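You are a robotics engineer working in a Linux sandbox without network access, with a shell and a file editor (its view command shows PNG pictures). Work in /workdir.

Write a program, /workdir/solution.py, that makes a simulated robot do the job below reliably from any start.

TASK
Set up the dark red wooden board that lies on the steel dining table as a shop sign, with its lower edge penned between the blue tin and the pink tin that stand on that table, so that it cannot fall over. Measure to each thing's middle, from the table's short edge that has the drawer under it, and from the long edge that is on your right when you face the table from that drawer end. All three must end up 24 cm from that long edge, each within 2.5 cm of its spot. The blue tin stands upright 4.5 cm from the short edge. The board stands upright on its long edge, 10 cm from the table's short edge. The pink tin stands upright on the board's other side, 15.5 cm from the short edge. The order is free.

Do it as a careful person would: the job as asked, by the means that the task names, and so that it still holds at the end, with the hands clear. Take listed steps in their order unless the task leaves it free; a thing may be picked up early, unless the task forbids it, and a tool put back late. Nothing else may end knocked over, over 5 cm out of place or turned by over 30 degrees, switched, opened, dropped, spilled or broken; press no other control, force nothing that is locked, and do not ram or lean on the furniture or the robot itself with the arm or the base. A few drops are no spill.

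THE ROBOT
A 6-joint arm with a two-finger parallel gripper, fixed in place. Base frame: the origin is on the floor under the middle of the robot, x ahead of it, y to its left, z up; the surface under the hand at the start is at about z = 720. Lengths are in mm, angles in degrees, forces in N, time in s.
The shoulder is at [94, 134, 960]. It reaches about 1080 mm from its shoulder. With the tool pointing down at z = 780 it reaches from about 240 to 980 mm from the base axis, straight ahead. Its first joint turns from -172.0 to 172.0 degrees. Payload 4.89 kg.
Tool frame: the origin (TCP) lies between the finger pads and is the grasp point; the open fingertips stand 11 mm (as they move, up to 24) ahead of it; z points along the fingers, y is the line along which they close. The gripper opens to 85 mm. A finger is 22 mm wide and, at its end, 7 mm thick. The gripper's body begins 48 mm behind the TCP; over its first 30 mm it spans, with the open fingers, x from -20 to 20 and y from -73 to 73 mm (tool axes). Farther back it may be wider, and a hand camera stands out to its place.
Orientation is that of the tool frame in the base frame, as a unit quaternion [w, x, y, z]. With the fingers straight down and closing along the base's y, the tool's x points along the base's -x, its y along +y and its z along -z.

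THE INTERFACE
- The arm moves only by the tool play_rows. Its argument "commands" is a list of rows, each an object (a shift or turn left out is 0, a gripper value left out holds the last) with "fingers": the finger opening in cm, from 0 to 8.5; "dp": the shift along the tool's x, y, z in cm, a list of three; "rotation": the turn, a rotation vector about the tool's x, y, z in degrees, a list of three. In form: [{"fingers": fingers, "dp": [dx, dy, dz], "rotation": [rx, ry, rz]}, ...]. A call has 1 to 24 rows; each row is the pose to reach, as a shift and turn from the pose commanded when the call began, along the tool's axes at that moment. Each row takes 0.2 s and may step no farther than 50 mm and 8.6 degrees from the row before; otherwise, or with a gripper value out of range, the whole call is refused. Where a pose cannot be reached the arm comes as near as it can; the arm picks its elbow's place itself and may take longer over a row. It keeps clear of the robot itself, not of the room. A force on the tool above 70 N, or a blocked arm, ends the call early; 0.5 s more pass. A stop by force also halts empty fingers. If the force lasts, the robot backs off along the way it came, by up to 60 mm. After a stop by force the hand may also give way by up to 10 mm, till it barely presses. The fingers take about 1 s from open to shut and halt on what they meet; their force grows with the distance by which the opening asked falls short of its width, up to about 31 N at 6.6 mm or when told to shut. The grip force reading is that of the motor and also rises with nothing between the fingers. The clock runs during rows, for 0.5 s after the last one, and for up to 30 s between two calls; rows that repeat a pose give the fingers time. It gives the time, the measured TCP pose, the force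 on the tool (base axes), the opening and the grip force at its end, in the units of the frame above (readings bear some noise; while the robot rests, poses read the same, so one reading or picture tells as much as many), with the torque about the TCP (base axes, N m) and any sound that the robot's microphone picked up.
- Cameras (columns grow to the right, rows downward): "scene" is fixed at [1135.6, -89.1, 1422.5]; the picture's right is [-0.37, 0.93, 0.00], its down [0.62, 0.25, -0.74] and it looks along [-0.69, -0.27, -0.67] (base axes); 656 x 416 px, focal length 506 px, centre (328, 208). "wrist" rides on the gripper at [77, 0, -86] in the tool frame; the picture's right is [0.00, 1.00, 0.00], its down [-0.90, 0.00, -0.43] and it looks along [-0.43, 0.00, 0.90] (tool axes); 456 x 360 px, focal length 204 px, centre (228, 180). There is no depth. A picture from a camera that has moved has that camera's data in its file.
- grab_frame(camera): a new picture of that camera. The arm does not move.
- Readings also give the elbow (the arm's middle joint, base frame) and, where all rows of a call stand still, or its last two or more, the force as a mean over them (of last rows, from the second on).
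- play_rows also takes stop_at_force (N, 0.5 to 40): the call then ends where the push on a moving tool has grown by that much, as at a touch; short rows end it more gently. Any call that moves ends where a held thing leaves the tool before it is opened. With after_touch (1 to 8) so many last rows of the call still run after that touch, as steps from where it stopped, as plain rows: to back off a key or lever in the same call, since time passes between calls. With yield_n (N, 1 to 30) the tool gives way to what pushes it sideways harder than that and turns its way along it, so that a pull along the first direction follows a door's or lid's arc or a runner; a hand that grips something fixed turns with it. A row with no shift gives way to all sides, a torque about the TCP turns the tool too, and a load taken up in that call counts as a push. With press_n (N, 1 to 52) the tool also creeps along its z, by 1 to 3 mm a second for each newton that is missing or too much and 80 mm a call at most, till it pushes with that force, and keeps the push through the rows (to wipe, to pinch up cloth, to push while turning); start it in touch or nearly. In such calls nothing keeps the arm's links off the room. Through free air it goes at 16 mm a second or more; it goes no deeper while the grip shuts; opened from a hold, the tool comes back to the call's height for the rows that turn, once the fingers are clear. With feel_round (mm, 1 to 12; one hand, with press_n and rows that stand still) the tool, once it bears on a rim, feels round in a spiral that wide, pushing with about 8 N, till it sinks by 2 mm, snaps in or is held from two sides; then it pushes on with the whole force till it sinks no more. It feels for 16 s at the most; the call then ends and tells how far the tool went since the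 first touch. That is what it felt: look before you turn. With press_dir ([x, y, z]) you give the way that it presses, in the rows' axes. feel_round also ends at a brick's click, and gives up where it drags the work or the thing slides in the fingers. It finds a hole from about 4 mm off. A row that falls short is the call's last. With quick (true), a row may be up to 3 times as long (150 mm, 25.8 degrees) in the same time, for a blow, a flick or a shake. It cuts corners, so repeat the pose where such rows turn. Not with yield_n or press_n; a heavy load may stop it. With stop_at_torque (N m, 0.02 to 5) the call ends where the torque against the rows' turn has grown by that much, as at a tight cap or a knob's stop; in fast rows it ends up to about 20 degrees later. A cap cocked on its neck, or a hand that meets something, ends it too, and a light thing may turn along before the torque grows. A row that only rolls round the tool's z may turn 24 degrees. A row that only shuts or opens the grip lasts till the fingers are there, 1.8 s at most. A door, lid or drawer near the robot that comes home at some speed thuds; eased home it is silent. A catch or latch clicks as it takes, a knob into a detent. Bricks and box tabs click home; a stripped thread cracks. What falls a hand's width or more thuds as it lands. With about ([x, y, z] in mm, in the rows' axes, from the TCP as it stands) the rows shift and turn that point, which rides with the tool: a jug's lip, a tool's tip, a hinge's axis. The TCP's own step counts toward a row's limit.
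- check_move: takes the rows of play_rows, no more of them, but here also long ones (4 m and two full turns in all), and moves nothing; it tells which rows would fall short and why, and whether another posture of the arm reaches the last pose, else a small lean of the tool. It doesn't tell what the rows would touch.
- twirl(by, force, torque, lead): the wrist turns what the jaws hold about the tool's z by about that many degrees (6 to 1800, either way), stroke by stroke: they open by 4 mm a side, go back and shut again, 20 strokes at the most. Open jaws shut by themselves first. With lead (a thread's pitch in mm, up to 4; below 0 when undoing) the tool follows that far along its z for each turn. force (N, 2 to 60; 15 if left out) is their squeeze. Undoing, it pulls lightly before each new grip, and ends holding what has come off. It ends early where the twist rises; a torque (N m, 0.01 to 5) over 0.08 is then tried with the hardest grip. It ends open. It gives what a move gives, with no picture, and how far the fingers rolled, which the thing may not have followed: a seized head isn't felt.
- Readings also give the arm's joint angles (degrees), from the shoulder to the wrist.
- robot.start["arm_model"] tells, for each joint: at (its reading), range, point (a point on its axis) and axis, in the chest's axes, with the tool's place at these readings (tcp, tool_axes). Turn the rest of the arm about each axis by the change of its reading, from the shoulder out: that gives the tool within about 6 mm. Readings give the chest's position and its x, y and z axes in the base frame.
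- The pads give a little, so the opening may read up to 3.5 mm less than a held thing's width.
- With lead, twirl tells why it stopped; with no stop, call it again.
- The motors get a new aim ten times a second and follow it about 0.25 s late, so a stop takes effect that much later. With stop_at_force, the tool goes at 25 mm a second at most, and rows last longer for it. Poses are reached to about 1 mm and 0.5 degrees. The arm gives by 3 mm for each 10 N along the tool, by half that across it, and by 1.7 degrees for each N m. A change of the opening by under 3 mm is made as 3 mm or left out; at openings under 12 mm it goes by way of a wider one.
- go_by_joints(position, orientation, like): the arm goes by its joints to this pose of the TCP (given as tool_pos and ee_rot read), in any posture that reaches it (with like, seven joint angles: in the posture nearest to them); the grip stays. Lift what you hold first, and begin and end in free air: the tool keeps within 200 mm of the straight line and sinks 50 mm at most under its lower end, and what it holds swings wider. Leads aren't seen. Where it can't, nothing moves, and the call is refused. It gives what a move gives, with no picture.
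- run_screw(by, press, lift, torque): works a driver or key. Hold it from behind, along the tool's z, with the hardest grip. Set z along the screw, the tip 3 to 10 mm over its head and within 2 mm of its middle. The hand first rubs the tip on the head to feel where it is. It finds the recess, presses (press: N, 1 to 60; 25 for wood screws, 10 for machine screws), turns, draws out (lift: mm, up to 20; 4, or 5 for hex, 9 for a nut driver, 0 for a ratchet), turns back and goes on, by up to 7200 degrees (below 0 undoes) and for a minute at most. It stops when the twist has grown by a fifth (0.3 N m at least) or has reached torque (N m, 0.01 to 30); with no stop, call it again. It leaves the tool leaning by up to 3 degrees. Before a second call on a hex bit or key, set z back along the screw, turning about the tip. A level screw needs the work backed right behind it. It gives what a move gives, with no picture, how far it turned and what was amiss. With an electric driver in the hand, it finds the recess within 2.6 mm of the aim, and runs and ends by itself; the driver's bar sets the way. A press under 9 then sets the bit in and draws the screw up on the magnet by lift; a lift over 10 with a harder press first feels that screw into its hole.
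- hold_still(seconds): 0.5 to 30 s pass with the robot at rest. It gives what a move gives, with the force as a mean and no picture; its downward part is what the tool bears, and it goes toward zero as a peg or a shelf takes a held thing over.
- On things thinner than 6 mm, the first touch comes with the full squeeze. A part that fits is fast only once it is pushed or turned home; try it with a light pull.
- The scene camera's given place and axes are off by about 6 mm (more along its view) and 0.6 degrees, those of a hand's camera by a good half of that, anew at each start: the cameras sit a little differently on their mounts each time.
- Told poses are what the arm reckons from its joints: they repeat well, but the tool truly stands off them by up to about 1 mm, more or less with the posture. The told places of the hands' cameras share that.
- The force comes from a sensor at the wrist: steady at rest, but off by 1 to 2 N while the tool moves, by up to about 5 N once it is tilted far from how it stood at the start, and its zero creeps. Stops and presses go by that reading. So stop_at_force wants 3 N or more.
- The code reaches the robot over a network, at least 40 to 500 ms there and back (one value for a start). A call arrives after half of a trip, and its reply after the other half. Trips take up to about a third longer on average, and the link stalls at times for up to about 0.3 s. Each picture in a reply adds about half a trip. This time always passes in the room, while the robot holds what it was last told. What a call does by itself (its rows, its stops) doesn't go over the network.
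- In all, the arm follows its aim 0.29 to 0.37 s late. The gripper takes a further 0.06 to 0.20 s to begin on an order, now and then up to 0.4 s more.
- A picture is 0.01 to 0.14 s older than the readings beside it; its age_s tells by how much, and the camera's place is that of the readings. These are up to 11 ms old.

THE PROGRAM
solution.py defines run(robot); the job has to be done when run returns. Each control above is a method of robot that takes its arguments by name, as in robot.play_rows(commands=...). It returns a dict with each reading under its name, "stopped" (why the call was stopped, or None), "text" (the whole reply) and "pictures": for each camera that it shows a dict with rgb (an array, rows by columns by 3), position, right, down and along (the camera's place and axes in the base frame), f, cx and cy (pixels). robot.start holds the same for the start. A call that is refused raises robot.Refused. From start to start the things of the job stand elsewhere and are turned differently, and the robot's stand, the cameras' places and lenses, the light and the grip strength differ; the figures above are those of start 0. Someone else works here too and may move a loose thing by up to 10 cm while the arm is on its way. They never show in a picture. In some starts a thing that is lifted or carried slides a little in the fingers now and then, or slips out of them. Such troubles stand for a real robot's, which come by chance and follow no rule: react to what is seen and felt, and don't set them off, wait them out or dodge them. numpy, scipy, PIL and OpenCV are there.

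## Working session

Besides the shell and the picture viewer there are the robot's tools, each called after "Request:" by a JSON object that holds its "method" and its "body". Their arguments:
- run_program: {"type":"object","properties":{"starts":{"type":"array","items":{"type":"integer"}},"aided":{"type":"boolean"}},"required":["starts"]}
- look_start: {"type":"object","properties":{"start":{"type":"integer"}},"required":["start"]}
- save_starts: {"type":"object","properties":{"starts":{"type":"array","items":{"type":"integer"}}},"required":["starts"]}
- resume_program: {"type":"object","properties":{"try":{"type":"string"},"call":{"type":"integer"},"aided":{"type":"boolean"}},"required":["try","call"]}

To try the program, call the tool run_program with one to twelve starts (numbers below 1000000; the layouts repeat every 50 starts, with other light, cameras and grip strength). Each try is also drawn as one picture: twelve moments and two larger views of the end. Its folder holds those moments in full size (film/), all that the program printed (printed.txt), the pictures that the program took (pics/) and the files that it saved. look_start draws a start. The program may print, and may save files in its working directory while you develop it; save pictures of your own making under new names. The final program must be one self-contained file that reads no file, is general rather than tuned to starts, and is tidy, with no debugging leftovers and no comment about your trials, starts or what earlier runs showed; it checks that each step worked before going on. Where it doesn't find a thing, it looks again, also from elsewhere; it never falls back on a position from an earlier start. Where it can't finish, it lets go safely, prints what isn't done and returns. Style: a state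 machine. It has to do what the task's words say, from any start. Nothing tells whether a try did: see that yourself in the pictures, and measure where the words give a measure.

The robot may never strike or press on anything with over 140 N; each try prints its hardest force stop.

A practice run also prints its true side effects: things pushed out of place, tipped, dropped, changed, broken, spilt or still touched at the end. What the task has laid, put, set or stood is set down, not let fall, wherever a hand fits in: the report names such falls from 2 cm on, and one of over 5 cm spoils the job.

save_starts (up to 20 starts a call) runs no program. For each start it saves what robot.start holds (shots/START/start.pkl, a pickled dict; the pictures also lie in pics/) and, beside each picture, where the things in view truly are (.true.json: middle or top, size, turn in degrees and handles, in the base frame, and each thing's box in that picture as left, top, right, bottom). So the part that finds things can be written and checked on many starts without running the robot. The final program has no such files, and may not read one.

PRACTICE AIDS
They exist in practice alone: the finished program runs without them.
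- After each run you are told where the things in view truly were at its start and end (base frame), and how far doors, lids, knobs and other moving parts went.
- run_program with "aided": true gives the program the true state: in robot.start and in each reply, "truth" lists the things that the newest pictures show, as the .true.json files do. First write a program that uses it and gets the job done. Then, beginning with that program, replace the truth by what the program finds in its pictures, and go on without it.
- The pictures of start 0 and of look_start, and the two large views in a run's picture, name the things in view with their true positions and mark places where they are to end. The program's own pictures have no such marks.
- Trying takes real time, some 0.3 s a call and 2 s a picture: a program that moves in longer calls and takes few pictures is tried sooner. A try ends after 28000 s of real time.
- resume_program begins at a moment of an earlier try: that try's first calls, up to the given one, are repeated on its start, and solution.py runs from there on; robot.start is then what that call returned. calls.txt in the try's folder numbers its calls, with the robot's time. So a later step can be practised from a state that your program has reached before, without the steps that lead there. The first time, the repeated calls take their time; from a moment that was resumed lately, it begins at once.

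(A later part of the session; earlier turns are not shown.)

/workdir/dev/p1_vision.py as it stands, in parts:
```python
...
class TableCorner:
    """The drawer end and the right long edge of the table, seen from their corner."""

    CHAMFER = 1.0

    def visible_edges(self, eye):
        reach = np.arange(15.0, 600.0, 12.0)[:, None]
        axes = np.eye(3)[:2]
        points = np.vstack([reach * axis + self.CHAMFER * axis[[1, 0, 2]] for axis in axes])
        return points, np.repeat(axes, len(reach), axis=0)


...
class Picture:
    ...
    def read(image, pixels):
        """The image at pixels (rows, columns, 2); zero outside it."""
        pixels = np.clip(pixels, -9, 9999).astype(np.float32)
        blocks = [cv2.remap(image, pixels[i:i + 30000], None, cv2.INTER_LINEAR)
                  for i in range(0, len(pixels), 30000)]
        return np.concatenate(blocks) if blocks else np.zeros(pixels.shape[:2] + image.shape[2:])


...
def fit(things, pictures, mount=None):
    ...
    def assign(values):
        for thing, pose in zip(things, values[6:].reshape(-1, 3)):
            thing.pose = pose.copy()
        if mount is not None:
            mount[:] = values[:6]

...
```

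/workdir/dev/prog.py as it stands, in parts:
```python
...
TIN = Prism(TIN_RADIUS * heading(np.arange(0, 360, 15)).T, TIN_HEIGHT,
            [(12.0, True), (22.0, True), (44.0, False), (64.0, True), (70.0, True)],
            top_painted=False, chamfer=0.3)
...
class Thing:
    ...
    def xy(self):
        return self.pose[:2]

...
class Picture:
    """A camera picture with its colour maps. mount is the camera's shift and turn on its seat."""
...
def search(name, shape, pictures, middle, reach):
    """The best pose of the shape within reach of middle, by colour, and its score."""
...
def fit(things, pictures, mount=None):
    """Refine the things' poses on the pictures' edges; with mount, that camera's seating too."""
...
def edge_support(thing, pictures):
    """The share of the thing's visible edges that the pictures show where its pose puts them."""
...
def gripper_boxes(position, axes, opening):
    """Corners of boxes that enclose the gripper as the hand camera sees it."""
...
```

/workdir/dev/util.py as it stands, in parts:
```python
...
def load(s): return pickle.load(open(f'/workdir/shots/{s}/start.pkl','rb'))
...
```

```bash
cd /workdir/dev && cat p3_dev.py build.sh mont.py; ls ../runs
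```

```text
# ======== development hooks ========
import pickle, time
np.set_printoptions(precision=1, suppress=True, linewidth=200)
_NM={'board':'altar tablet','blue tin':'sardines tin','pink tin':'lychees tin'}
class _Spy:
    def __init__(s, robot):
        s.r=robot; s.start=robot.start; s.Refused=robot.Refused; s.views=[]; s.last=robot.start; s.T={}; s.state=''; s.lines=[]; s.calls=0; s.note(robot.start)
    def note(s,rep):
        for t in rep.get('truth') or []: s.T[t['name']]=t
    def tr(s):
        return ' '.join(f"{n[:2]}{[int(v) for v in s.T[m]['centre']]}{s.T[m]['yaw']:.0f}/{s.T[m]['tilt']}" for n,m in _NM.items() if m in s.T)
    def play_rows(s,**k):
        s.calls+=1; rep=s.r.play_rows(**k); s.last=rep; s.note(rep)
        s.lines.append(f"{s.calls} {s.state} t{rep['time_s']} {rep['tool_pos']} F{rep['force']} o{rep['opening']}/{rep['finger_force']} {s.tr()} {(rep['stopped'] or '')[:60]}")
        return rep
    def check_move(s,**k):
        s.calls+=1; return s.r.check_move(**k)
    def grab_frame(s,camera):
        s.calls+=1; rep=s.r.grab_frame(camera=camera); s.note(rep); w,x,y,z=s.last['ee_rot']
        s.views.append(dict(cam=camera,pic=rep['pictures'][camera],p=np.array(s.last['tool_pos']),R=Rotation.from_quat([x,y,z,w]).as_matrix(),opening=s.last['opening'],truth=list(s.T.values()),state=s.state,mount=s.job.hand.mount.copy()))
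        return rep
_detect=detect
def run(robot):
    global detect
    spy=_Spy(robot); job=spy.job=SignJob(spy); seq=[]
    def detect(name,pictures,middle,reach,*a,**k):
        th=_detect(name,pictures,middle,reach,*a,**k); t=spy.T.get(_NM[name])
        err=None if th is None else (th.pose-[*t['centre'][:2],0] if t else th.pose)
        spy.lines.append(f"   detect {name} view{len(spy.views)-1} {'U' if th is not None and th.shape is UPRIGHT_BOARD else ''} err {err}")
        return th
    for st in State:
        n=st.name.lower()
        if hasattr(job,n):
            def mk(f,n):
                def g():
                    spy.state=n
                    if n!='plan': seq.append(f"{n}@{spy.last['time_s']:.0f}")
                    try: return f()
                    except Setback as e:
                        spy.lines.append(f'   SETBACK {e}'); raise
                return g
            setattr(job,n,mk(getattr(job,n),n))
    if '_stage' in globals(): _stage(job,spy)
    try: job.run()
    finally:
        pickle.dump(spy.views,open('views.pkl','wb')); open('trace.txt','w').write('\n'.join(spy.lines)+'\n')
        print(' '.join(seq))
        if job.table is not None: print('table',job.table.pose,'mount',job.hand.mount,'lane',job.lane)
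#!/bin/bash
cd /workdir/dev
if [ "$1" = final ]; then cat p1_vision.py p2_job.py > ../solution.py; else cat p1_vision.py p2_job.py p3_dev.py $2 > ../solution.py; fi
cat p1_vision.py p2_job.py > prog.py
python3 -c "import ast;ast.parse(open('../solution.py').read());import prog"
import sys,pickle,numpy as np,cv2
L=pickle.load(open(sys.argv[1]+'/views.pkl','rb'))
W=[v for v in L if v['cam']=='wrist']
idx=[int(i) for i in sys.argv[2:]] or range(len(W))
ims=[cv2.putText(W[i]['pic']['rgb'].copy(),str(i),(5,15),0,0.5,(0,255,0)) for i in idx]
while len(ims)%3: ims.append(ims[0]*0)
cv2.imwrite('/workdir/pics/t.png',np.vstack([np.hstack(ims[i:i+3]) for i in range(0,len(ims),3)])[...,::-1])
002_start1
004_start8
005_start8
006_start0
007_start0
008_start0
008_start16
008_start3
009_start0
009_start11
009_start8
```

```bash
cd /workdir/runs && cat 009_start8/printed.txt; grep -n "place_tin\|detect\|SETBACK\|inspect" 009_start8/trace.txt | tail -90 | cut -c1-220
```

```text
The board stands between the two tins.
survey@0 drag_board@21 push_board@40 raise_board@60 place_tin@87 place_tin@124 place_tin@159 inspect@189
table [ 279.6 -760.7   -0.1] mount [ 0.3  0.3 -1.7  0.3 -0.   0.2] lane 240.0
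1:   detect board view-1  err [4.1 1.7 1.4]
6:   detect board view3  err [ 3.2 -0.7 -0.3]
7:   detect blue tin view3  err [ 3.5 -1.3 20. ]
8:   detect pink tin view3  err [ 1.6 -1.7  0.3]
11:   detect board view5  err [ 2.6 -0.8  0.7]
13:   detect blue tin view6  err [ 7.3 -0.6 -5.4]
14:   detect pink tin view6  err [ 8.2  2.6 -3.5]
16:   detect board view7  err [ 2.7 -1.   1. ]
21:   detect board view8  err [ 1.1 -0.4 -0.1]
23:   detect board view9  err [ 0.6 -1.7  0.6]
27:   detect board view10  err [ 1.4  0.5 -0. ]
29:   detect board view11  err [2.  0.6 0.5]
33:   detect board view12  err [-0.4 -0.1  0.1]
43:   detect board view13 U err [ 0.4 -1.3  0. ]
44:47 place_tin t90.5 [659.6, -624.6, 836.0] F[0.0, 0.0, -0.3] o85.0/0.0 bo[382, -520, 782]-90/0 bl[657, -623, 760]174/0 pi[716, -182, 760]160/0 
45:   detect blue tin view14  err [ 2.1 -0.8  6.5]
46:49 place_tin t92.0 [659.0, -623.6, 835.2] F[0.1, 0.1, 0.1] o85.0/0.0 bo[382, -520, 782]-90/0 bl[657, -623, 760]174/0 pi[716, -182, 760]160/0 
47:50 place_tin t95.7 [658.9, -624.2, 773.6] F[-0.3, -0.2, 0.4] o85.0/0.1 bo[382, -520, 782]-90/0 bl[657, -623, 760]174/0 pi[716, -182, 760]160/0 
48:   detect blue tin view15  err [ 1.1 -1.7 29.3]
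49:52 place_tin t98.3 [658.9, -623.9, 773.9] F[-0.4, -0.8, 0.0] o73.7/30.6 bo[382, -520, 782]-90/0 bl[657, -624, 760]174/0 pi[716, -182, 760]160/0 
50:53 place_tin t100.8 [658.8, -623.5, 803.2] F[0.0, -0.1, -4.0] o73.7/30.5 bo[382, -520, 782]-90/0 bl[659, -624, 765]173/0 pi[716, -182, 760]160/0 
51:54 place_tin t105.6 [319.6, -696.9, 803.3] F[0.0, 0.0, -4.5] o73.7/30.1 bo[382, -520, 782]-90/0 bl[319, -697, 765]173/0 pi[716, -182, 760]160/0 
52:56 place_tin t110.0 [318.9, -520.9, 803.6] F[-0.1, -0.1, -4.2] o73.3/29.2 bo[382, -520, 782]-90/0 bl[319, -521, 765]172/0 pi[716, -182, 760]160/0 
53:58 place_tin t111.6 [326.7, -520.8, 803.7] F[-0.2, 0.0, -3.8] o73.3/28.6 bo[382, -520, 782]-90/0 bl[327, -521, 765]171/0 pi[716, -182, 760]160/0 
54:59 place_tin t113.0 [326.6, -520.8, 798.3] F[-0.2, -0.4, -2.2] o73.3/29.3 bo[382, -520, 782]-90/0 bl[327, -521, 760]171/0 pi[716, -182, 760]160/0 stopped in row 4: the force on the tool changed by as much a
55:60 place_tin t114.7 [326.6, -520.8, 798.3] F[0.0, 0.3, 0.1] o85.0/0.1 bo[382, -520, 782]-90/0 bl[327, -521, 760]171/0 pi[716, -182, 760]160/0 
56:61 place_tin t116.6 [327.3, -520.4, 868.4] F[0.1, 0.2, -0.1] o85.0/0.0 bo[382, -520, 782]-90/0 bl[327, -521, 760]171/0 pi[716, -182, 760]160/0 
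57:62 place_tin t120.4 [326.2, -468.5, 954.5] F[0.4, 0.1, -0.2] o85.0/0.1 bo[382, -520, 782]-90/0 bl[327, -521, 760]171/0 pi[716, -182, 760]160/0 
58:   detect blue tin view18  err None
59:64 place_tin t122.4 [300.0, -474.4, 953.4] F[0.3, 0.4, -0.3] o85.0/0.1 bo[382, -520, 782]-90/0 bl[327, -521, 760]171/0 pi[716, -182, 760]160/0 
60:   detect blue tin view19  err [  0.8   0.4 -22.7]
61:66 place_tin t124.3 [344.7, -483.8, 954.0] F[-0.4, 0.5, 0.0] o85.0/0.0 bo[382, -520, 782]-90/0 bl[327, -521, 760]171/0 pi[716, -182, 760]160/0 
62:   detect board view20 U err [ 0.1 -1.8 -0.1]
63:69 place_tin t129.8 [717.7, -181.9, 833.2] F[0.1, 0.4, 0.0] o85.0/0.0 bo[382, -520, 782]-90/0 bl[327, -521, 760]171/0 pi[716, -182, 760]160/0 
64:   detect pink tin view21  err [-1.3  0.6  2.6]
65:71 place_tin t131.2 [714.9, -181.8, 834.5] F[0.4, 0.3, -0.4] o85.0/0.1 bo[382, -520, 782]-90/0 bl[327, -521, 760]171/0 pi[716, -182, 760]160/0 
66:72 place_tin t135.0 [715.1, -181.8, 774.6] F[0.1, -0.1, -0.3] o85.0/0.0 bo[382, -520, 782]-90/0 bl[327, -521, 760]171/0 pi[716, -182, 760]160/0 
67:   detect pink tin view22  err [-1.2  2.6 15. ]
68:74 place_tin t136.8 [715.2, -181.7, 774.8] F[0.0, -0.6, -0.2] o74.1/30.8 bo[382, -520, 782]-90/0 bl[327, -521, 760]171/0 pi[716, -182, 760]160/0 
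69:75 place_tin t138.8 [715.1, -181.4, 804.3] F[-0.2, 0.1, -4.7] o74.1/30.1 bo[382, -520, 782]-90/0 bl[327, -521, 760]171/0 pi[716, -182, 789]160/0 
70:76 place_tin t144.1 [497.9, -522.2, 805.1] F[-0.1, 1.8, 0.6] o73.7/30.2 bo[382, -520, 782]-90/0 bl[327, -521, 760]171/0 pi[507, -522, 760]165/0 
71:78 place_tin t146.4 [445.0, -521.5, 805.0] F[1.7, -0.4, 0.4] o73.7/30.3 bo[382, -520, 782]-90/0 bl[327, -521, 760]171/0 pi[454, -522, 760]165/0 
72:80 place_tin t148.0 [437.5, -520.6, 805.1] F[1.5, 0.6, 0.6] o73.7/30.2 bo[382, -520, 782]-90/0 bl[327, -521, 760]171/0 pi[446, -521, 760]165/0 
73:81 place_tin t149.2 [437.5, -520.7, 805.1] F[0.5, 0.7, 0.7] o73.7/30.2 bo[382, -520, 782]-90/0 bl[327, -521, 760]171/0 pi[446, -521, 760]165/0 stopped in row 3: the force on the tool changed by as much a
74:82 place_tin t150.9 [437.5, -520.7, 805.1] F[-0.1, 0.2, 0.1] o85.0/0.0 bo[382, -520, 782]-90/0 bl[327, -521, 760]171/0 pi[446, -521, 760]165/0 
75:83 place_tin t152.8 [437.5, -520.5, 874.9] F[-0.1, 0.3, -0.4] o85.0/0.2 bo[382, -520, 782]-90/0 bl[327, -521, 760]171/0 pi[446, -521, 760]165/0 
76:84 place_tin t156.5 [437.5, -467.8, 954.0] F[-0.5, 0.4, 0.1] o85.0/0.0 bo[382, -520, 782]-90/0 bl[327, -521, 760]171/0 pi[446, -521, 760]165/0 
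77:   detect pink tin view25  err [ 1.   0.3 -4.1]
78:86 place_tin t159.0 [344.1, -483.9, 954.1] F[0.0, 0.0, -0.1] o85.0/0.1 bo[382, -520, 782]-90/0 bl[327, -521, 760]171/0 pi[446, -521, 760]165/0 
79:   detect board view26 U err [ 0.1 -1.7 -0.2]
80:89 place_tin t164.5 [447.1, -520.6, 834.0] F[0.1, 0.0, 0.4] o85.0/0.0 bo[382, -520, 782]-90/0 bl[327, -521, 760]171/0 pi[446, -521, 760]165/0 
81:   detect pink tin view27  err [-2.4  2.4  0. ]
82:91 place_tin t166.0 [443.5, -518.4, 835.4] F[0.1, 0.3, 0.1] o85.0/0.0 bo[382, -520, 782]-90/0 bl[327, -521, 760]171/0 pi[446, -521, 760]165/0 
83:92 place_tin t169.7 [443.8, -518.3, 774.6] F[-0.1, 0.4, 0.3] o85.0/0.0 bo[382, -520, 782]-90/0 bl[327, -521, 760]171/0 pi[446, -521, 760]165/0 
84:   detect pink tin view28  err [ 0.2  1.9 30.8]
85:94 place_tin t171.6 [443.7, -518.5, 774.3] F[-0.9, 2.0, 1.9] o73.7/30.3 bo[382, -520, 782]-90/0 bl[327, -521, 760]171/0 pi[446, -519, 760]166/0 
86:95 place_tin t173.5 [443.5, -518.2, 804.4] F[-0.5, -0.1, -4.4] o73.7/30.4 bo[382, -520, 782]-90/0 bl[327, -521, 760]171/0 pi[446, -518, 790]166/0 
87:97 place_tin t175.0 [444.7, -521.2, 804.1] F[-0.3, 0.3, -4.1] o73.7/30.5 bo[382, -520, 782]-90/0 bl[327, -521, 760]171/0 pi[447, -521, 790]166/0 
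88:99 place_tin t176.6 [437.9, -521.5, 803.9] F[-0.2, 0.4, -4.1] o73.7/30.6 bo[382, -520, 782]-90/0 bl[327, -521, 760]171/0 pi[440, -522, 790]166/0 
89:100 place_tin t179.0 [438.2, -521.3, 774.4] F[-0.1, 0.1, -2.6] o73.7/30.1 bo[382, -520, 782]-90/0 bl[327, -521, 760]171/0 pi[441, -521, 760]166/0 stopped in row 9: the force on the tool changed by as much a
90:101 place_tin t180.7 [438.3, -521.3, 774.4] F[0.0, 0.3, 0.0] o85.0/0.1 bo[382, -520, 782]-90/0 bl[327, -521, 760]171/0 pi[441, -521, 760]166/0 
91:102 place_tin t182.7 [437.4, -521.0, 844.1] F[-0.1, 0.5, -0.3] o85.0/0.0 bo[382, -520, 782]-90/0 bl[327, -521, 760]171/0 pi[441, -521, 760]166/0 
92:103 place_tin t186.6 [438.5, -469.4, 954.8] F[0.1, -0.2, -0.3] o85.0/0.0 bo[382, -520, 782]-90/0 bl[327, -521, 760]171/0 pi[441, -521, 760]166/0 
93:   detect pink tin view31  err [ 0.1 -0.2 -6.3]
94:105 place_tin t189.3 [344.6, -483.8, 953.5] F[0.0, 0.0, 0.3] o85.0/0.3 bo[382, -520, 782]-90/0 bl[327, -521, 760]171/0 pi[441, -521, 760]166/0 
95:   detect board view32 U err [ 0.3 -1.6 -0.1]
96:107 inspect t191.9 [328.2, -467.6, 954.0] F[0.3, 0.4, 0.1] o85.0/0.0 bo[382, -520, 782]-90/0 bl[327, -521, 760]171/0 pi[441, -521, 760]166/0 
97:   detect blue tin view33  err None
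98:109 inspect t193.9 [300.9, -474.9, 954.3] F[0.5, 0.3, -0.1] o85.0/0.0 bo[382, -520, 782]-90/0 bl[327, -521, 760]171/0 pi[441, -521, 760]166/0 
99:   detect blue tin view34  err [1.5 0.3 6.1]
100:111 inspect t196.2 [441.5, -467.8, 954.5] F[-0.1, 0.0, 0.0] o85.0/0.0 bo[382, -520, 782]-90/0 bl[327, -521, 760]171/0 pi[441, -521, 760]166/0 
101:   detect pink tin view35  err [-0.3 -0.2  1.5]
102:113 inspect t198.7 [344.2, -484.0, 953.9] F[0.2, 0.2, 0.0] o85.0/0.1 bo[382, -520, 782]-90/0 bl[327, -521, 760]171/0 pi[441, -521, 760]166/0 
103:   detect board view36 U err [ 0.5 -1.9 -0.1]
```

```bash
cd /workdir/runs && cat 009_start0/printed.txt; grep -n "place_tin\|detect\|SETBACK\|inspect" 009_start0/trace.txt | tail -80 | cut -c1-220
```

```text
The board stands between the two tins.
survey@0 drag_board@21 push_board@40 raise_board@60 place_tin@86 place_tin@123 place_tin@158 inspect@188
table [ 277.6 -658.5   -0.1] mount [ 0.9  0.4 -6.2  0.3  0.3 -0.2] lane 240.0
1:   detect board view-1  err [-8.  -5.  -0.4]
6:   detect board view3  err [ 3.  -1.6 -0.7]
7:   detect blue tin view3  err [ -0.6   0.1 -23.4]
8:   detect pink tin view3  err [-1.7 -4.2 13.3]
11:   detect board view5  err [1.4 1.  0.8]
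13:   detect blue tin view6  err [-8.9 -4.  -3.3]
14:   detect pink tin view6  err [-3.5 -4.7 33.1]
16:   detect board view7  err [1.9 0.9 1.1]
21:   detect board view8  err [0.4 0.8 1.5]
23:   detect board view9  err [0.  0.2 0.7]
27:   detect board view10  err [ 0.5  0.4 -0. ]
29:   detect board view11  err [0.8 0.2 0.8]
33:   detect board view12  err [-2.2  0.4  0.4]
43:   detect board view13 U err [ 0.3 -0.1  0.2]
44:47 place_tin t90.0 [717.5, -590.4, 834.8] F[0.3, -0.3, -0.7] o85.2/0.1 bo[378, -420, 782]-90/0 bl[720, -590, 760]80/0 pi[737, -113, 760]-173/0 
45:   detect blue tin view14  err [1.1 0.9 4.7]
46:49 place_tin t91.5 [721.4, -589.2, 835.5] F[0.0, 0.1, 0.9] o85.2/0.1 bo[378, -420, 782]-90/0 bl[720, -590, 760]80/0 pi[737, -113, 760]-173/0 
47:50 place_tin t95.2 [721.1, -589.0, 773.8] F[0.6, 0.3, 0.5] o85.2/0.0 bo[378, -420, 782]-90/0 bl[720, -590, 760]80/0 pi[737, -113, 760]-173/0 
48:   detect blue tin view15  err [ 0.7 -1.1 41.1]
49:52 place_tin t97.1 [721.1, -589.0, 773.9] F[0.7, 0.3, 0.2] o73.3/30.3 bo[378, -420, 782]-90/0 bl[720, -590, 760]80/0 pi[737, -113, 760]-173/0 
50:53 place_tin t99.0 [721.2, -589.4, 803.7] F[-0.2, -0.2, -4.3] o73.3/30.7 bo[378, -420, 782]-90/0 bl[720, -590, 790]80/0 pi[737, -113, 760]-173/0 
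51:54 place_tin t104.4 [315.5, -597.0, 803.9] F[-0.2, 0.1, -4.2] o73.3/30.3 bo[378, -420, 782]-90/0 bl[314, -598, 790]80/0 pi[737, -113, 760]-173/0 
52:56 place_tin t108.6 [315.2, -419.1, 804.0] F[0.4, -0.1, -3.8] o73.3/30.7 bo[378, -420, 782]-90/0 bl[314, -420, 791]80/0 pi[737, -113, 760]-173/0 
53:58 place_tin t110.2 [322.9, -418.4, 803.9] F[0.2, -0.3, -4.1] o73.3/30.9 bo[378, -420, 782]-90/0 bl[322, -419, 791]80/0 pi[737, -113, 760]-173/0 
54:59 place_tin t112.7 [323.2, -419.2, 773.3] F[0.0, 0.4, -2.7] o73.3/30.7 bo[378, -420, 782]-90/0 bl[322, -420, 760]80/0 pi[737, -113, 760]-173/0 stopped in row 9: the force on the tool changed by as much a
55:60 place_tin t114.2 [322.9, -418.1, 773.3] F[0.0, -0.2, -0.1] o84.8/0.1 bo[378, -420, 782]-90/0 bl[322, -420, 760]80/0 pi[737, -113, 760]-173/0 
56:61 place_tin t116.1 [322.9, -418.0, 843.1] F[0.1, -0.2, -0.2] o84.8/0.0 bo[378, -420, 782]-90/0 bl[322, -420, 760]80/0 pi[737, -113, 760]-173/0 
57:62 place_tin t120.0 [323.1, -365.3, 954.5] F[-0.4, 0.0, 0.1] o84.8/0.0 bo[378, -420, 782]-90/0 bl[322, -420, 760]80/0 pi[737, -113, 760]-173/0 
58:   detect blue tin view18  err [-1.2  1.8  4.1]
59:64 place_tin t122.7 [340.6, -382.2, 953.4] F[-0.3, 0.0, 0.2] o84.8/0.0 bo[378, -420, 782]-90/0 bl[322, -420, 760]80/0 pi[737, -113, 760]-173/0 
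60:   detect board view19 U err [ 0.1 -0.1  0.1]
61:67 place_tin t128.2 [736.6, -111.7, 834.1] F[0.1, -0.4, 0.2] o84.8/0.0 bo[378, -420, 782]-90/0 bl[322, -420, 760]80/0 pi[737, -113, 760]-173/0 
62:   detect pink tin view20  err [-1.2  1.1  5.9]
63:69 place_tin t129.7 [735.9, -112.2, 835.5] F[-0.2, 0.0, 0.6] o84.8/0.0 bo[378, -420, 782]-90/0 bl[322, -420, 760]80/0 pi[737, -113, 760]-173/0 
64:70 place_tin t133.4 [736.0, -112.4, 773.8] F[0.7, -0.1, -0.6] o84.8/0.0 bo[378, -420, 782]-90/0 bl[322, -420, 760]80/0 pi[737, -113, 760]-173/0 
65:   detect pink tin view21  err [-0.9  2.8 24.4]
66:72 place_tin t135.2 [736.0, -112.4, 774.0] F[-0.3, 0.5, 0.0] o73.3/30.9 bo[378, -420, 782]-90/0 bl[322, -420, 760]80/0 pi[737, -113, 760]-173/0 
67:73 place_tin t137.2 [735.5, -112.1, 803.9] F[-0.2, 0.5, -4.2] o73.3/30.6 bo[378, -420, 782]-90/0 bl[322, -420, 760]80/0 pi[737, -113, 790]-173/0 
68:74 place_tin t142.5 [493.4, -419.0, 803.7] F[-0.6, 0.3, 1.1] o73.3/29.9 bo[378, -420, 782]-90/0 bl[322, -420, 760]80/0 pi[507, -420, 760]-165/0 
69:76 place_tin t144.7 [441.0, -419.7, 803.6] F[1.3, -1.7, -0.7] o72.8/30.0 bo[378, -420, 782]-90/0 bl[322, -420, 760]80/0 pi[455, -420, 760]-164/0 
70:78 place_tin t146.3 [433.9, -418.3, 803.9] F[1.5, 0.0, -0.2] o72.8/30.1 bo[378, -420, 782]-90/0 bl[322, -420, 760]80/0 pi[448, -419, 760]-164/0 
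71:79 place_tin t147.6 [433.7, -418.2, 803.7] F[0.9, 0.1, 0.6] o72.8/29.6 bo[378, -420, 782]-90/0 bl[322, -420, 760]80/0 pi[448, -419, 760]-164/0 stopped in row 3: the force on the tool changed by as much a
72:80 place_tin t149.2 [432.8, -418.8, 803.7] F[0.5, -0.5, -0.1] o85.2/0.1 bo[378, -420, 782]-90/0 bl[322, -420, 760]80/0 pi[448, -419, 760]-164/0 
73:81 place_tin t151.2 [432.9, -418.5, 873.8] F[-0.3, -0.6, -0.3] o85.2/0.1 bo[378, -420, 782]-90/0 bl[322, -420, 760]80/0 pi[448, -419, 760]-164/0 
74:82 place_tin t154.9 [434.2, -365.1, 954.3] F[0.0, -0.9, 0.1] o85.2/0.1 bo[378, -420, 782]-90/0 bl[322, -420, 760]80/0 pi[448, -419, 760]-164/0 
75:   detect pink tin view24  err [-0.9  2.6 -5.5]
76:84 place_tin t157.6 [340.4, -382.4, 953.7] F[-0.1, -0.6, 0.2] o85.2/0.0 bo[378, -420, 782]-90/0 bl[322, -420, 760]80/0 pi[448, -419, 760]-164/0 
77:   detect board view25 U err [ 0.1 -0.1  0.1]
78:87 place_tin t163.1 [447.2, -415.7, 834.8] F[0.4, -0.7, 0.1] o85.2/0.0 bo[378, -420, 782]-90/0 bl[322, -420, 760]80/0 pi[448, -419, 760]-164/0 
79:   detect pink tin view26  err [-3.2  2.7  1.9]
80:89 place_tin t164.6 [445.5, -416.5, 834.7] F[0.3, 0.1, -0.1] o85.2/0.1 bo[378, -420, 782]-90/0 bl[322, -420, 760]80/0 pi[448, -419, 760]-164/0 
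81:90 place_tin t168.3 [444.8, -416.8, 774.0] F[0.2, -0.1, 0.6] o85.2/0.0 bo[378, -420, 782]-90/0 bl[322, -420, 760]80/0 pi[448, -419, 760]-164/0 
82:   detect pink tin view27  err [-6.   1.7  2.3]
83:92 place_tin t170.2 [444.7, -415.9, 774.6] F[0.1, -0.6, 0.2] o74.0/30.4 bo[378, -420, 782]-90/0 bl[322, -420, 760]80/0 pi[447, -417, 760]-164/0 
84:93 place_tin t172.1 [444.9, -416.6, 804.2] F[-0.3, -0.5, -3.7] o74.0/30.2 bo[378, -420, 782]-90/0 bl[322, -420, 760]80/0 pi[448, -417, 790]-164/0 
85:95 place_tin t173.7 [441.2, -418.4, 804.2] F[0.3, -0.3, -3.9] o74.0/30.6 bo[378, -420, 782]-90/0 bl[322, -420, 760]80/0 pi[444, -419, 789]-164/1 
86:97 place_tin t175.3 [432.7, -419.8, 804.3] F[1.5, -0.6, -3.8] o74.0/30.2 bo[378, -420, 782]-90/0 bl[322, -420, 760]80/0 pi[436, -420, 790]-164/0 
87:98 place_tin t177.7 [433.6, -419.6, 774.5] F[-0.1, 0.2, -3.0] o74.0/30.3 bo[378, -420, 782]-90/0 bl[322, -420, 760]80/0 pi[436, -420, 760]-164/0 stopped in row 9: the force on the tool changed by as much a
88:99 place_tin t179.4 [433.4, -419.2, 774.4] F[0.9, 0.4, 0.9] o85.2/0.1 bo[378, -420, 782]-90/0 bl[322, -420, 760]80/0 pi[436, -420, 760]-164/0 
89:100 place_tin t181.3 [433.2, -419.3, 844.5] F[-0.1, -0.6, 0.1] o85.2/0.1 bo[378, -420, 782]-90/0 bl[322, -420, 760]80/0 pi[436, -420, 760]-164/0 
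90:101 place_tin t185.2 [433.0, -367.0, 954.0] F[0.2, -0.9, -0.2] o85.2/0.0 bo[378, -420, 782]-90/0 bl[322, -420, 760]80/0 pi[436, -420, 760]-164/0 
91:   detect pink tin view30  err [-0.5  1.9 -0.3]
92:103 place_tin t187.9 [340.0, -383.5, 954.0] F[0.9, -0.5, 0.1] o85.2/0.0 bo[378, -420, 782]-90/0 bl[322, -420, 760]80/0 pi[436, -420, 760]-164/0 
93:   detect board view31 U err [0.2 0.2 0.2]
94:105 inspect t190.7 [321.3, -364.7, 954.5] F[0.0, -0.7, 0.5] o85.2/0.0 bo[378, -420, 782]-90/0 bl[322, -420, 760]80/0 pi[436, -420, 760]-164/0 
95:   detect blue tin view32  err [-0.5  2.2 -2. ]
96:107 inspect t192.6 [435.3, -364.4, 953.6] F[0.4, -0.7, 0.3] o85.2/0.1 bo[378, -420, 782]-90/0 bl[322, -420, 760]80/0 pi[436, -420, 760]-164/0 
97:   detect pink tin view33  err [-1.3  2.1  1.8]
98:109 inspect t195.3 [341.1, -382.9, 953.7] F[0.9, 0.5, 0.4] o85.2/0.0 bo[378, -420, 782]-90/0 bl[322, -420, 760]80/0 pi[436, -420, 760]-164/0 
99:   detect board view34 U err [0.  0.1 0.1]
```

```bash
cd /workdir/dev && python3 - <<'E'
import pickle
for r in ('009_start8','009_start0'):
    L=pickle.load(open(f'../runs/{r}/views.pkl','rb'))
    print([(i,v['cam'][0],v['state'][:5],int(v['p'][2])) for i,v in enumerate(L)])
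E
python3 mont.py ../runs/009_start8 14 15 16 21 22 23 27 28 29; sed -n 45,60p ../runs/009_start8/calls.txt | cut -c1-250
```

```text
[(0, 'w', 'surve', 1033), (1, 'w', 'surve', 1013), (2, 'w', 'surve', 1013), (3, 'w', 'surve', 1013), (4, 'w', 'surve', 863), (5, 'w', 'drag_', 791), (6, 's', 'drag_', 790), (7, 'w', 'drag_', 752), (8, 'w', 'drag_', 826), (9, 'w', 'push_', 789), (10, 'w', 'push_', 737), (11, 'w', 'push_', 737), (12, 'w', 'push_', 894), (13, 'w', 'raise', 954), (14, 'w', 'place', 836), (15, 'w', 'place', 773), (16, 'w', 'place', 803), (17, 'w', 'place', 803), (18, 'w', 'place', 954), (19, 'w', 'place', 953), (20, 'w', 'place', 954), (21, 'w', 'place', 833), (22, 'w', 'place', 774), (23, 'w', 'place', 805), (24, 'w', 'place', 805), (25, 'w', 'place', 954), (26, 'w', 'place', 954), (27, 'w', 'place', 834), (28, 'w', 'place', 774), (29, 'w', 'place', 804), (30, 'w', 'place', 804), (31, 'w', 'place', 954), (32, 'w', 'place', 953), (33, 'w', 'inspe', 954), (34, 'w', 'inspe', 954), (35, 'w', 'inspe', 954), (36, 'w', 'inspe', 953)]
[(0, 'w', 'surve', 1033), (1, 'w', 'surve', 1013), (2, 'w', 'surve', 1012), (3, 'w', 'surve', 1014), (4, 'w', 'surve', 863), (5, 'w', 'drag_', 790), (6, 's', 'drag_', 790), (7, 'w', 'drag_', 753), (8, 'w', 'drag_', 826), (9, 'w', 'push_', 790), (10, 'w', 'push_', 737), (11, 'w', 'push_', 736), (12, 'w', 'push_', 893), (13, 'w', 'raise', 954), (14, 'w', 'place', 834), (15, 'w', 'place', 773), (16, 'w', 'place', 803), (17, 'w', 'place', 804), (18, 'w', 'place', 954), (19, 'w', 'place', 953), (20, 'w', 'place', 834), (21, 'w', 'place', 773), (22, 'w', 'place', 803), (23, 'w', 'place', 803), (24, 'w', 'place', 954), (25, 'w', 'place', 953), (26, 'w', 'place', 834), (27, 'w', 'place', 774), (28, 'w', 'place', 804), (29, 'w', 'place', 804), (30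, 'w', 'place', 954), (31, 'w', 'place', 954), (32, 'w', 'inspe', 954), (33, 'w', 'inspe', 953), (34, 'w', 'inspe', 953)]
45 86.8 s grab_frame
46 87.1 s check_move
47 90.5 s play_rows
48 90.6 s grab_frame
49 92.0 s play_rows
50 95.7 s play_rows
51 95.8 s grab_frame
52 98.3 s play_rows
53 100.8 s play_rows
54 105.6 s play_rows
55 105.7 s grab_frame
56 110.0 s play_rows
57 110.0 s grab_frame
58 111.6 s play_rows
59 113.0 s play_rows
60 114.7 s play_rows
```

View /workdir/pics/t.png

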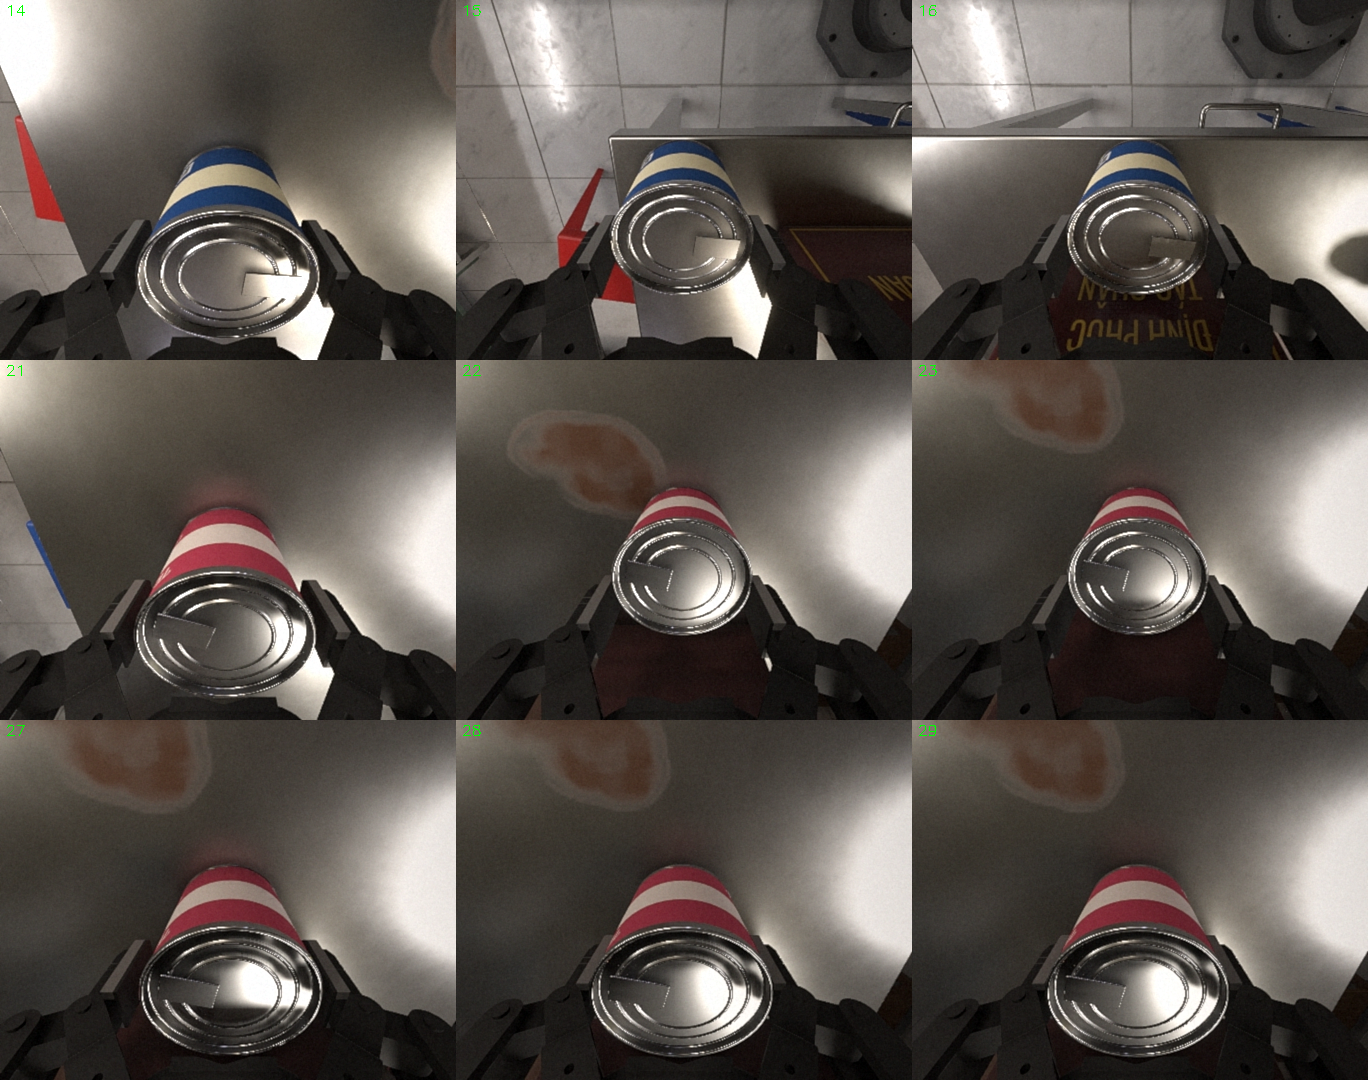

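```bash
cd /workdir/dev && cat > t3.py <<'E'
import pickle,sys,glob,numpy as np
from prog import *
np.set_printoptions(precision=1,suppress=True)
NM={'blue tin':'sardines tin','pink tin':'lychees tin'}
for r in sorted(glob.glob('../runs/009*')):
    L=pickle.load(open(r+'/views.pkl','rb'))
    for i,v in enumerate(L):
        h=v['p'][2]-720
        if v['state']!='place_tin' or h>125: continue
        T={t['name']:t for t in v['truth']}
        name=min(NM,key=lambda n:np.linalg.norm(np.array(T[NM[n]]['centre'][:2])-v['p'][:2]))
        c=np.array(T[NM[name]]['centre'])
        pic=Picture(v['pic'],v['mount'],gripper_boxes(v['p'],v['R'],v['opening']))
        lift=30 if 70<h<100 else 0
        pic.origin[2]-=lift
        th,sc=search(name,TIN,[pic],v['p'][:2],40)
        s0=th.xy.copy()
        fit([th],[pic]); sup=edge_support(th,[pic])
        loc=lambda xy:(np.append(xy-v['p'][:2],0)@v['R'])[:2]
        print(r[-8:],i,name,'h',round(h),'true',loc(c[:2]),'slid',round(760+lift-c[2]),'colour',loc(s0),round(sc,2),'fit',loc(th.xy),round(sup,2))
E
python3 t3.py; cat util.py; python3 - <<'E'
import json,glob,numpy as np
for s in range(30):
    f=glob.glob(f'/workdir/shots/{s}/pics/*scene*.true.json')+glob.glob(f'/workdir/shots/{s}/*scene*.true.json')
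    if not f: print(s,'none'); continue
    T=json.load(open(f[0])); T=T['things'] if isinstance(T,dict) and 'things' in T else T
    d={t['name']:t for t in T}
    b=np.array(d['altar tablet']['centre'][:2])
    print(s,b,[ (n[:4],(np.array(d[n]['centre'][:2])-b+[417,360]).round().tolist()) for n in ('sardines tin','lychees tin') if n in d])
E
```

```text
9_start0 14 blue tin h 115 true [-2.5  0.4] slid 0 colour [-2.  0.] 0.62 fit [-3.7  1.1] 0.76
9_start0 15 blue tin h 54 true [ 1.1 -1. ] slid 0 colour [-0. -3.] 0.71 fit [ 0.1 -1.7] 0.85
9_start0 16 blue tin h 84 true [ 1.5 -1. ] slid 0 colour [3. 0.] 0.62 fit [14.2  0. ] 0.23
9_start0 17 blue tin h 84 true [ 1.2 -0.9] slid -1 colour [2. 0.] 0.62 fit [23.2  1.9] 0.15
9_start0 20 pink tin h 114 true [0.4 1.3] slid 0 colour [1. 0.] 0.82 fit [-0.6  0.6] 0.73
9_start0 21 pink tin h 54 true [1.  0.6] slid 0 colour [ 2. -2.] 0.88 fit [ 0.5 -1.6] 0.85
9_start0 22 pink tin h 84 true [13.6  0.9] slid 30 colour [20.  -0.1] 0.47 fit [30.5 -0.5] 0.14
9_start0 23 pink tin h 84 true [14.   0.4] slid 30 colour [20.  -0.9] 0.46 fit [26.  -2.1] 0.15
9_start0 26 pink tin h 115 true [0.8 3.3] slid 0 colour [1. 1.] 0.81 fit [-1.7  0.3] 0.84
9_start0 27 pink tin h 54 true [3.2 2.2] slid 0 colour [2. 2.] 0.87 fit [-2.   1.3] 0.56
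9_start0 28 pink tin h 84 true [3.1 0.4] slid 0 colour [2. 0.] 0.82 fit [-2.5 -1.5] 0.59
9_start0 29 pink tin h 84 true [2.8 0.6] slid 1 colour [ 2. -0.] 0.81 fit [-2.  -1.7] 0.56
_start11 14 blue tin h 114 true [0.9 2.1] slid 0 colour [1. 1.] 0.63 fit [0.6 2. ] 0.93
_start11 15 blue tin h 55 true [1.  0.5] slid 0 colour [-1.9 -2. ] 0.69 fit [-0.5  0.1] 0.85
_start11 16 blue tin h 84 true [0.5 0.1] slid 2 colour [ 1. -5.] 0.62 fit [ 2.2 -0.4] 0.72
_start11 17 blue tin h 84 true [ 0.6 -0.5] slid 2 colour [ 2.9 -4. ] 0.63 fit [ 0.6 -1.3] 0.61
_start11 20 pink tin h 114 true [-1.  -0.4] slid 0 colour [-2. -0.] 0.58 fit [-1.4 -1.3] 0.91
_start11 21 pink tin h 53 true [0.6 1. ] slid 0 colour [-1.  1.] 0.63 fit [-0.7 -0.7] 0.89
_start11 22 pink tin h 84 true [ 0.2 -0.5] slid 0 colour [ 1. -1.] 0.58 fit [-0.8 -2.1] 0.94
_start11 23 pink tin h 84 true [ 0.4 -0.3] slid 1 colour [-2. -0.] 0.56 fit [-0.7 -1.8] 0.94
9_start8 14 blue tin h 116 true [2.6 1.6] slid 0 colour [2. 1.] 0.74 fit [0.3 0.7] 0.77
9_start8 15 blue tin h 54 true [1.9 1.2] slid 0 colour [1. 1.] 0.86 fit [ 0.7 -0.8] 0.79
9_start8 16 blue tin h 83 true [ 0.6 -0.1] slid 25 colour [ 7. -3.] 0.55 fit [18.5 -6.9] 0.35
9_start8 17 blue tin h 84 true [-0.1 -0.1] slid 25 colour [ 6. -2.] 0.54 fit [13.5 -3.3] 0.18
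9_start8 21 pink tin h 113 true [-1.7  0.1] slid 0 colour [-2. -1.] 0.83 fit [-2.6  0.3] 0.75
9_start8 22 pink tin h 55 true [0.9 0.2] slid 0 colour [-0. -1.] 0.9 fit [-0.3 -2. ] 0.9
9_start8 23 pink tin h 85 true [ 9.1 -0.3] slid 30 colour [15.  -0.1] 0.49 fit [22.2 -1.1] 0.12
9_start8 24 pink tin h 85 true [9.  0.5] slid 30 colour [15. -2.] 0.51 fit [28.2 -1.3] 0.0
9_start8 27 pink tin h 114 true [-1.1  0.4] slid 0 colour [-1. -1.] 0.8 fit [-2.6 -2.3] 0.75
9_start8 28 pink tin h 55 true [2.2 2.7] slid 0 colour [1. 2.] 0.89 fit [1.3 0.4] 0.9
9_start8 29 pink tin h 84 true [2.5 0.8] slid 0 colour [ 4. -1.] 0.81 fit [ 1.1 -2.6] 0.89
9_start8 30 pink tin h 84 true [ 2.3 -0.2] slid 0 colour [ 4. -1.] 0.79 fit [ 2.1 -2.3] 0.78
import json,pickle,glob,os
import numpy as np, cv2
def load(s): return pickle.load(open(f'/workdir/shots/{s}/start.pkl','rb'))
def truth(s): return {t['name']:t for t in json.load(open(f'/workdir/shots/{s}/pics/000_scene.true.json'))['things']}
def ray(p,u,v): return p['along']+p['right']*(u-p['cx'])/p['f']+p['down']*(v-p['cy'])/p['f']
def onz(p,u,v,z):
    r=ray(p,u,v); return p['position']+r*(z-p['position'][2])/r[2]
def proj(p,X):
    d=np.asarray(X,float)-p['position']; z=d@p['along']
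    return np.stack([p['cx']+p['f']*(d@p['right'])/z,p['cy']+p['f']*(d@p['down'])/z],-1)
def top(p,z,x0=-500,x1=1500,y0=-1100,y1=500,res=2.5):
    xs=np.arange(x1,x0,-res); ys=np.arange(y1,y0,-res)
    X,Y=np.meshgrid(xs,ys,indexing='ij')
    P=np.stack([X,Y,X*0+z],-1)
    uv=proj(p,P).astype(np.float32)
    uv[((P-p['position'])@p['along'])<1]=-10
    return cv2.remap(p['rgb'],uv[...,0],uv[...,1],cv2.INTER_LINEAR)
0 [ 697. -300.] [('sard', [440.0, 70.0]), ('lych', [457.0, 547.0])]
1 [ 697. -350.] [('sard', [447.0, 129.0]), ('lych', [470.0, 631.0])]
2 [ 697. -300.] [('sard', [420.0, 193.0]), ('lych', [475.0, 537.0])]
3 [ 747. -300.] [('sard', [430.0, 88.0]), ('lych', [452.0, 570.0])]
4 [ 747. -350.] [('sard', [386.0, 88.0]), ('lych', [446.0, 521.0])]
5 [ 747. -300.] [('sard', [429.0, 51.0]), ('lych', [447.0, 663.0])]
6 [ 697. -350.] [('sard', [414.0, 201.0]), ('lych', [442.0, 652.0])]
7 [ 747. -400.] [('sard', [418.0, 156.0]), ('lych', [441.0, 506.0])]
8 [ 697. -400.] [('sard', [377.0, 137.0]), ('lych', [436.0, 578.0])]
9 [ 697. -350.] [('sard', [410.0, 164.0]), ('lych', [440.0, 596.0])]
10 [ 697. -350.] [('sard', [401.0, 88.0]), ('lych', [456.0, 640.0])]
11 [ 747. -350.] [('sard', [452.0, 102.0]), ('lych', [472.0, 514.0])]
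12 [ 697. -350.] [('sard', [433.0, 67.0]), ('lych', [481.0, 576.0])]
13 [ 697. -300.] [('sard', [420.0, 110.0]), ('lych', [466.0, 532.0])]
14 [ 697. -350.] [('sard', [430.0, 50.0]), ('lych', [464.0, 528.0])]
15 [ 697. -350.] [('sard', [400.0, 158.0]), ('lych', [440.0, 508.0])]
16 [ 797. -150.] [('sard', [437.0, 53.0]), ('lych', [482.0, 623.0])]
17 [ 697. -400.] [('sard', [426.0, 99.0]), ('lych', [443.0, 504.0])]
18 [ 697. -350.] [('sard', [449.0, 174.0]), ('lych', [493.0, 533.0])]
19 [ 697. -400.] [('sard', [426.0, 133.0]), ('lych', [461.0, 570.0])]
20 [ 697. -350.] [('sard', [394.0, 107.0]), ('lych', [438.0, 568.0])]
21 [ 747. -300.] [('sard', [432.0, 59.0]), ('lych', [450.0, 637.0])]
22 [ 697. -350.] [('sard', [443.0, 156.0]), ('lych', [460.0, 631.0])]
23 [ 697. -300.] [('sard', [424.0, 150.0]), ('lych', [462.0, 634.0])]
24 [ 697. -400.] [('sard', [420.0, 110.0]), ('lych', [443.0, 540.0])]
25 [ 697. -350.] [('sard', [445.0, 196.0]), ('lych', [470.0, 526.0])]
26 [ 747. -300.] [('sard', [450.0, 80.0]), ('lych', [497.0, 569.0])]
27 [ 697. -350.] [('sard', [422.0, 121.0]), ('lych', [460.0, 574.0])]
28 [ 697. -400.] [('sard', [412.0, 186.0]), ('lych', [472.0, 515.0])]
29 [ 697. -300.] [('sard', [388.0, 163.0]), ('lych', [445.0, 554.0])]
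```

```bash
cd /workdir/dev && python3 - <<'E'
s=open('p1_vision.py').read()
old='''        for thing, pose in zip(things, values[6:].reshape(-1, 3)):
            thing.pose = pose.copy()
'''
new='''        for thing, pose in zip(things, values[6:].reshape(-1, 3)):
            thing.pose = pose * [1, 1, not thing.shape.is_round]
'''
assert old in s
s=s.replace(old,new)
s=s.replace('''    CHAMFER = 1.0

    def visible_edges''','''    CHAMFER = 1.0
    is_round = False

    def visible_edges''')
open('p1_vision.py','w').write(s)
E
./build.sh dev; python3 t3.py; cat t1.py
```

```text
9_start0 14 blue tin h 115 true [-2.5  0.4] slid 0 colour [-2.  0.] 0.62 fit [-3.6  1.1] 0.75
9_start0 15 blue tin h 54 true [ 1.1 -1. ] slid 0 colour [-0. -3.] 0.71 fit [-5.3 -1.8] 0.6
9_start0 16 blue tin h 84 true [ 1.5 -1. ] slid 0 colour [3. 0.] 0.62 fit [ 3.3 -0.7] 0.56
9_start0 17 blue tin h 84 true [ 1.2 -0.9] slid -1 colour [2. 0.] 0.62 fit [-0.5 -2.2] 0.72
9_start0 20 pink tin h 114 true [0.4 1.3] slid 0 colour [1. 0.] 0.82 fit [-0.6  0. ] 0.7
9_start0 21 pink tin h 54 true [1.  0.6] slid 0 colour [ 2. -2.] 0.88 fit [ 0.1 -1.3] 0.9
9_start0 22 pink tin h 84 true [13.6  0.9] slid 30 colour [20.  -0.1] 0.47 fit [15.  -1.3] 0.83
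9_start0 23 pink tin h 84 true [14.   0.4] slid 30 colour [20.  -0.9] 0.46 fit [14.9 -1.8] 0.86
9_start0 26 pink tin h 115 true [0.8 3.3] slid 0 colour [1. 1.] 0.81 fit [-1.4  0.6] 0.73
9_start0 27 pink tin h 54 true [3.2 2.2] slid 0 colour [2. 2.] 0.87 fit [-4.5  0.9] 0.65
9_start0 28 pink tin h 84 true [3.1 0.4] slid 0 colour [2. 0.] 0.82 fit [-2.2 -2. ] 0.67
9_start0 29 pink tin h 84 true [2.8 0.6] slid 1 colour [ 2. -0.] 0.81 fit [-3.3 -0.9] 0.67
_start11 14 blue tin h 114 true [0.9 2.1] slid 0 colour [1. 1.] 0.63 fit [0.6 2.2] 0.91
_start11 15 blue tin h 55 true [1.  0.5] slid 0 colour [-1.9 -2. ] 0.69 fit [-2.7  2.2] 0.8
_start11 16 blue tin h 84 true [0.5 0.1] slid 2 colour [ 1. -5.] 0.62 fit [-2.2  1. ] 0.83
_start11 17 blue tin h 84 true [ 0.6 -0.5] slid 2 colour [ 2.9 -4. ] 0.63 fit [-1.1 -1.9] 0.78
_start11 20 pink tin h 114 true [-1.  -0.4] slid 0 colour [-2. -0.] 0.58 fit [-1.8 -1.4] 0.86
_start11 21 pink tin h 53 true [0.6 1. ] slid 0 colour [-1.  1.] 0.63 fit [-0.7 -0.8] 0.89
_start11 22 pink tin h 84 true [ 0.2 -0.5] slid 0 colour [ 1. -1.] 0.58 fit [-1.1 -1.9] 0.94
_start11 23 pink tin h 84 true [ 0.4 -0.3] slid 1 colour [-2. -0.] 0.56 fit [-0.8 -1.8] 0.89
9_start8 14 blue tin h 116 true [2.6 1.6] slid 0 colour [2. 1.] 0.74 fit [0.2 0.7] 0.82
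9_start8 15 blue tin h 54 true [1.9 1.2] slid 0 colour [1. 1.] 0.86 fit [-0.1 -1. ] 0.83
9_start8 16 blue tin h 83 true [ 0.6 -0.1] slid 25 colour [ 7. -3.] 0.55 fit [ 4.5 -1.4] 0.63
9_start8 17 blue tin h 84 true [-0.1 -0.1] slid 25 colour [ 6. -2.] 0.54 fit [ 4.2 -1.4] 0.72
9_start8 21 pink tin h 113 true [-1.7  0.1] slid 0 colour [-2. -1.] 0.83 fit [-3.  -0.8] 0.7
9_start8 22 pink tin h 55 true [0.9 0.2] slid 0 colour [-0. -1.] 0.9 fit [-0.4 -2.4] 0.9
9_start8 23 pink tin h 85 true [ 9.1 -0.3] slid 30 colour [15.  -0.1] 0.49 fit [ 9.2 -1.8] 0.9
9_start8 24 pink tin h 85 true [9.  0.5] slid 30 colour [15. -2.] 0.51 fit [ 9.4 -1.7] 0.9
9_start8 27 pink tin h 114 true [-1.1  0.4] slid 0 colour [-1. -1.] 0.8 fit [-2.4 -2.2] 0.7
9_start8 28 pink tin h 55 true [2.2 2.7] slid 0 colour [1. 2.] 0.89 fit [ 1.  -0.2] 0.95
9_start8 29 pink tin h 84 true [2.5 0.8] slid 0 colour [ 4. -1.] 0.81 fit [ 1.3 -2.4] 0.89
9_start8 30 pink tin h 84 true [ 2.3 -0.2] slid 0 colour [ 4. -1.] 0.79 fit [ 1.1 -3.3] 0.94
import sys,time
from util import *
from p1_vision import *
np.set_printoptions(precision=1,suppress=True,linewidth=200)
NM={'board':'altar tablet','blue tin':'sardines tin','pink tin':'lychees tin'}
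def tr(v,n):
    for t in v['truth']:
        if t['name']==n: return t
def draw(P,rgb,things):
    im=cv2.resize(rgb,None,fx=1,fy=1).copy(); im[P.clear<.5]=im[P.clear<.5]//2+np.uint8([0,50,0])
    for t in things:
        pts,f,n,d=match_edges(t,P,3.)
        for q in P.project(to_base(t.pose,pts)): cv2.circle(im,(int(q[0]+.5),int(q[1]+.5)),0,(255,255,0))
    return im
if __name__=='__main__':
  for r in sorted(glob.glob('../runs/008*')):
    L=[v for v in pickle.load(open(r+'/views.pkl','rb')) if v['cam']=='wrist']
    mount=np.zeros(6)
    Ps=[Picture(v['pic'],mount,gripper_boxes(v['p'],v['R'],v['opening'])) for v in L]
    t0=time.time(); b0=np.array(tr(L[0],NM['board'])['centre'][:2])
    th=[detect(n,Ps[:4],b0,450) for n in NM]
    print(r,time.time()-t0,[t.pose-[*tr(L[0],NM[t.name])['centre'][:2],0] for t in th])
    fit(th,Ps[:4],mount); print(time.time()-t0,mount,[t.pose-[*tr(L[0],NM[t.name])['centre'][:2],0] for t in th])
    tb=detect_table(Ps[:4],th[0].xy); e=np.array(tr(L[0],'dining table end')['top'])-[100,240,720]; print(time.time()-t0,tb.pose-e)
    fit(th+[tb],Ps[:4],mount); print(time.time()-t0,mount,[t.pose-[*tr(L[0],NM[t.name])['centre'][:2],0] for t in th],tb.pose-e,edge_support(tb,Ps[:4]))
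    for i,(v,P) in enumerate(zip(L,Ps)):
        o=''
        for n in NM:
            t=tr(v,NM[n])
            if t is None or P.read(P.clear,P.project(np.array([[t['centre']]])))[0,0]<.5 or (v['opening']<55): continue
            c=np.array(t['centre'][:2]); best=[]
            for sh in SHAPES[n]:
                q,sc=search(n,sh,[P],c+[13,-7],130)
                if q is None: continue
                fit([q],[P]); best.append((sc,edge_support(q,[P]),q))
            if not best: continue
            sc,su,q=max(best,key=lambda a:a[0]+a[1])
            o+=f"| {n[:4]}{'U' if q.shape is UPRIGHT_BOARD else ''} {sc:.2f} {su:.2f} {(q.pose-[*c,0])[:3 if n=='board' else 2]} "
        if not r.endswith('0') and o: print(i,int(v['p'][2]),o)
  cv2.imwrite('../pics/t.png',np.hstack([draw(Ps[i],L[i]['pic']['rgb'],th+[tb]) for i in (0,2,3)])[...,::-1])
```

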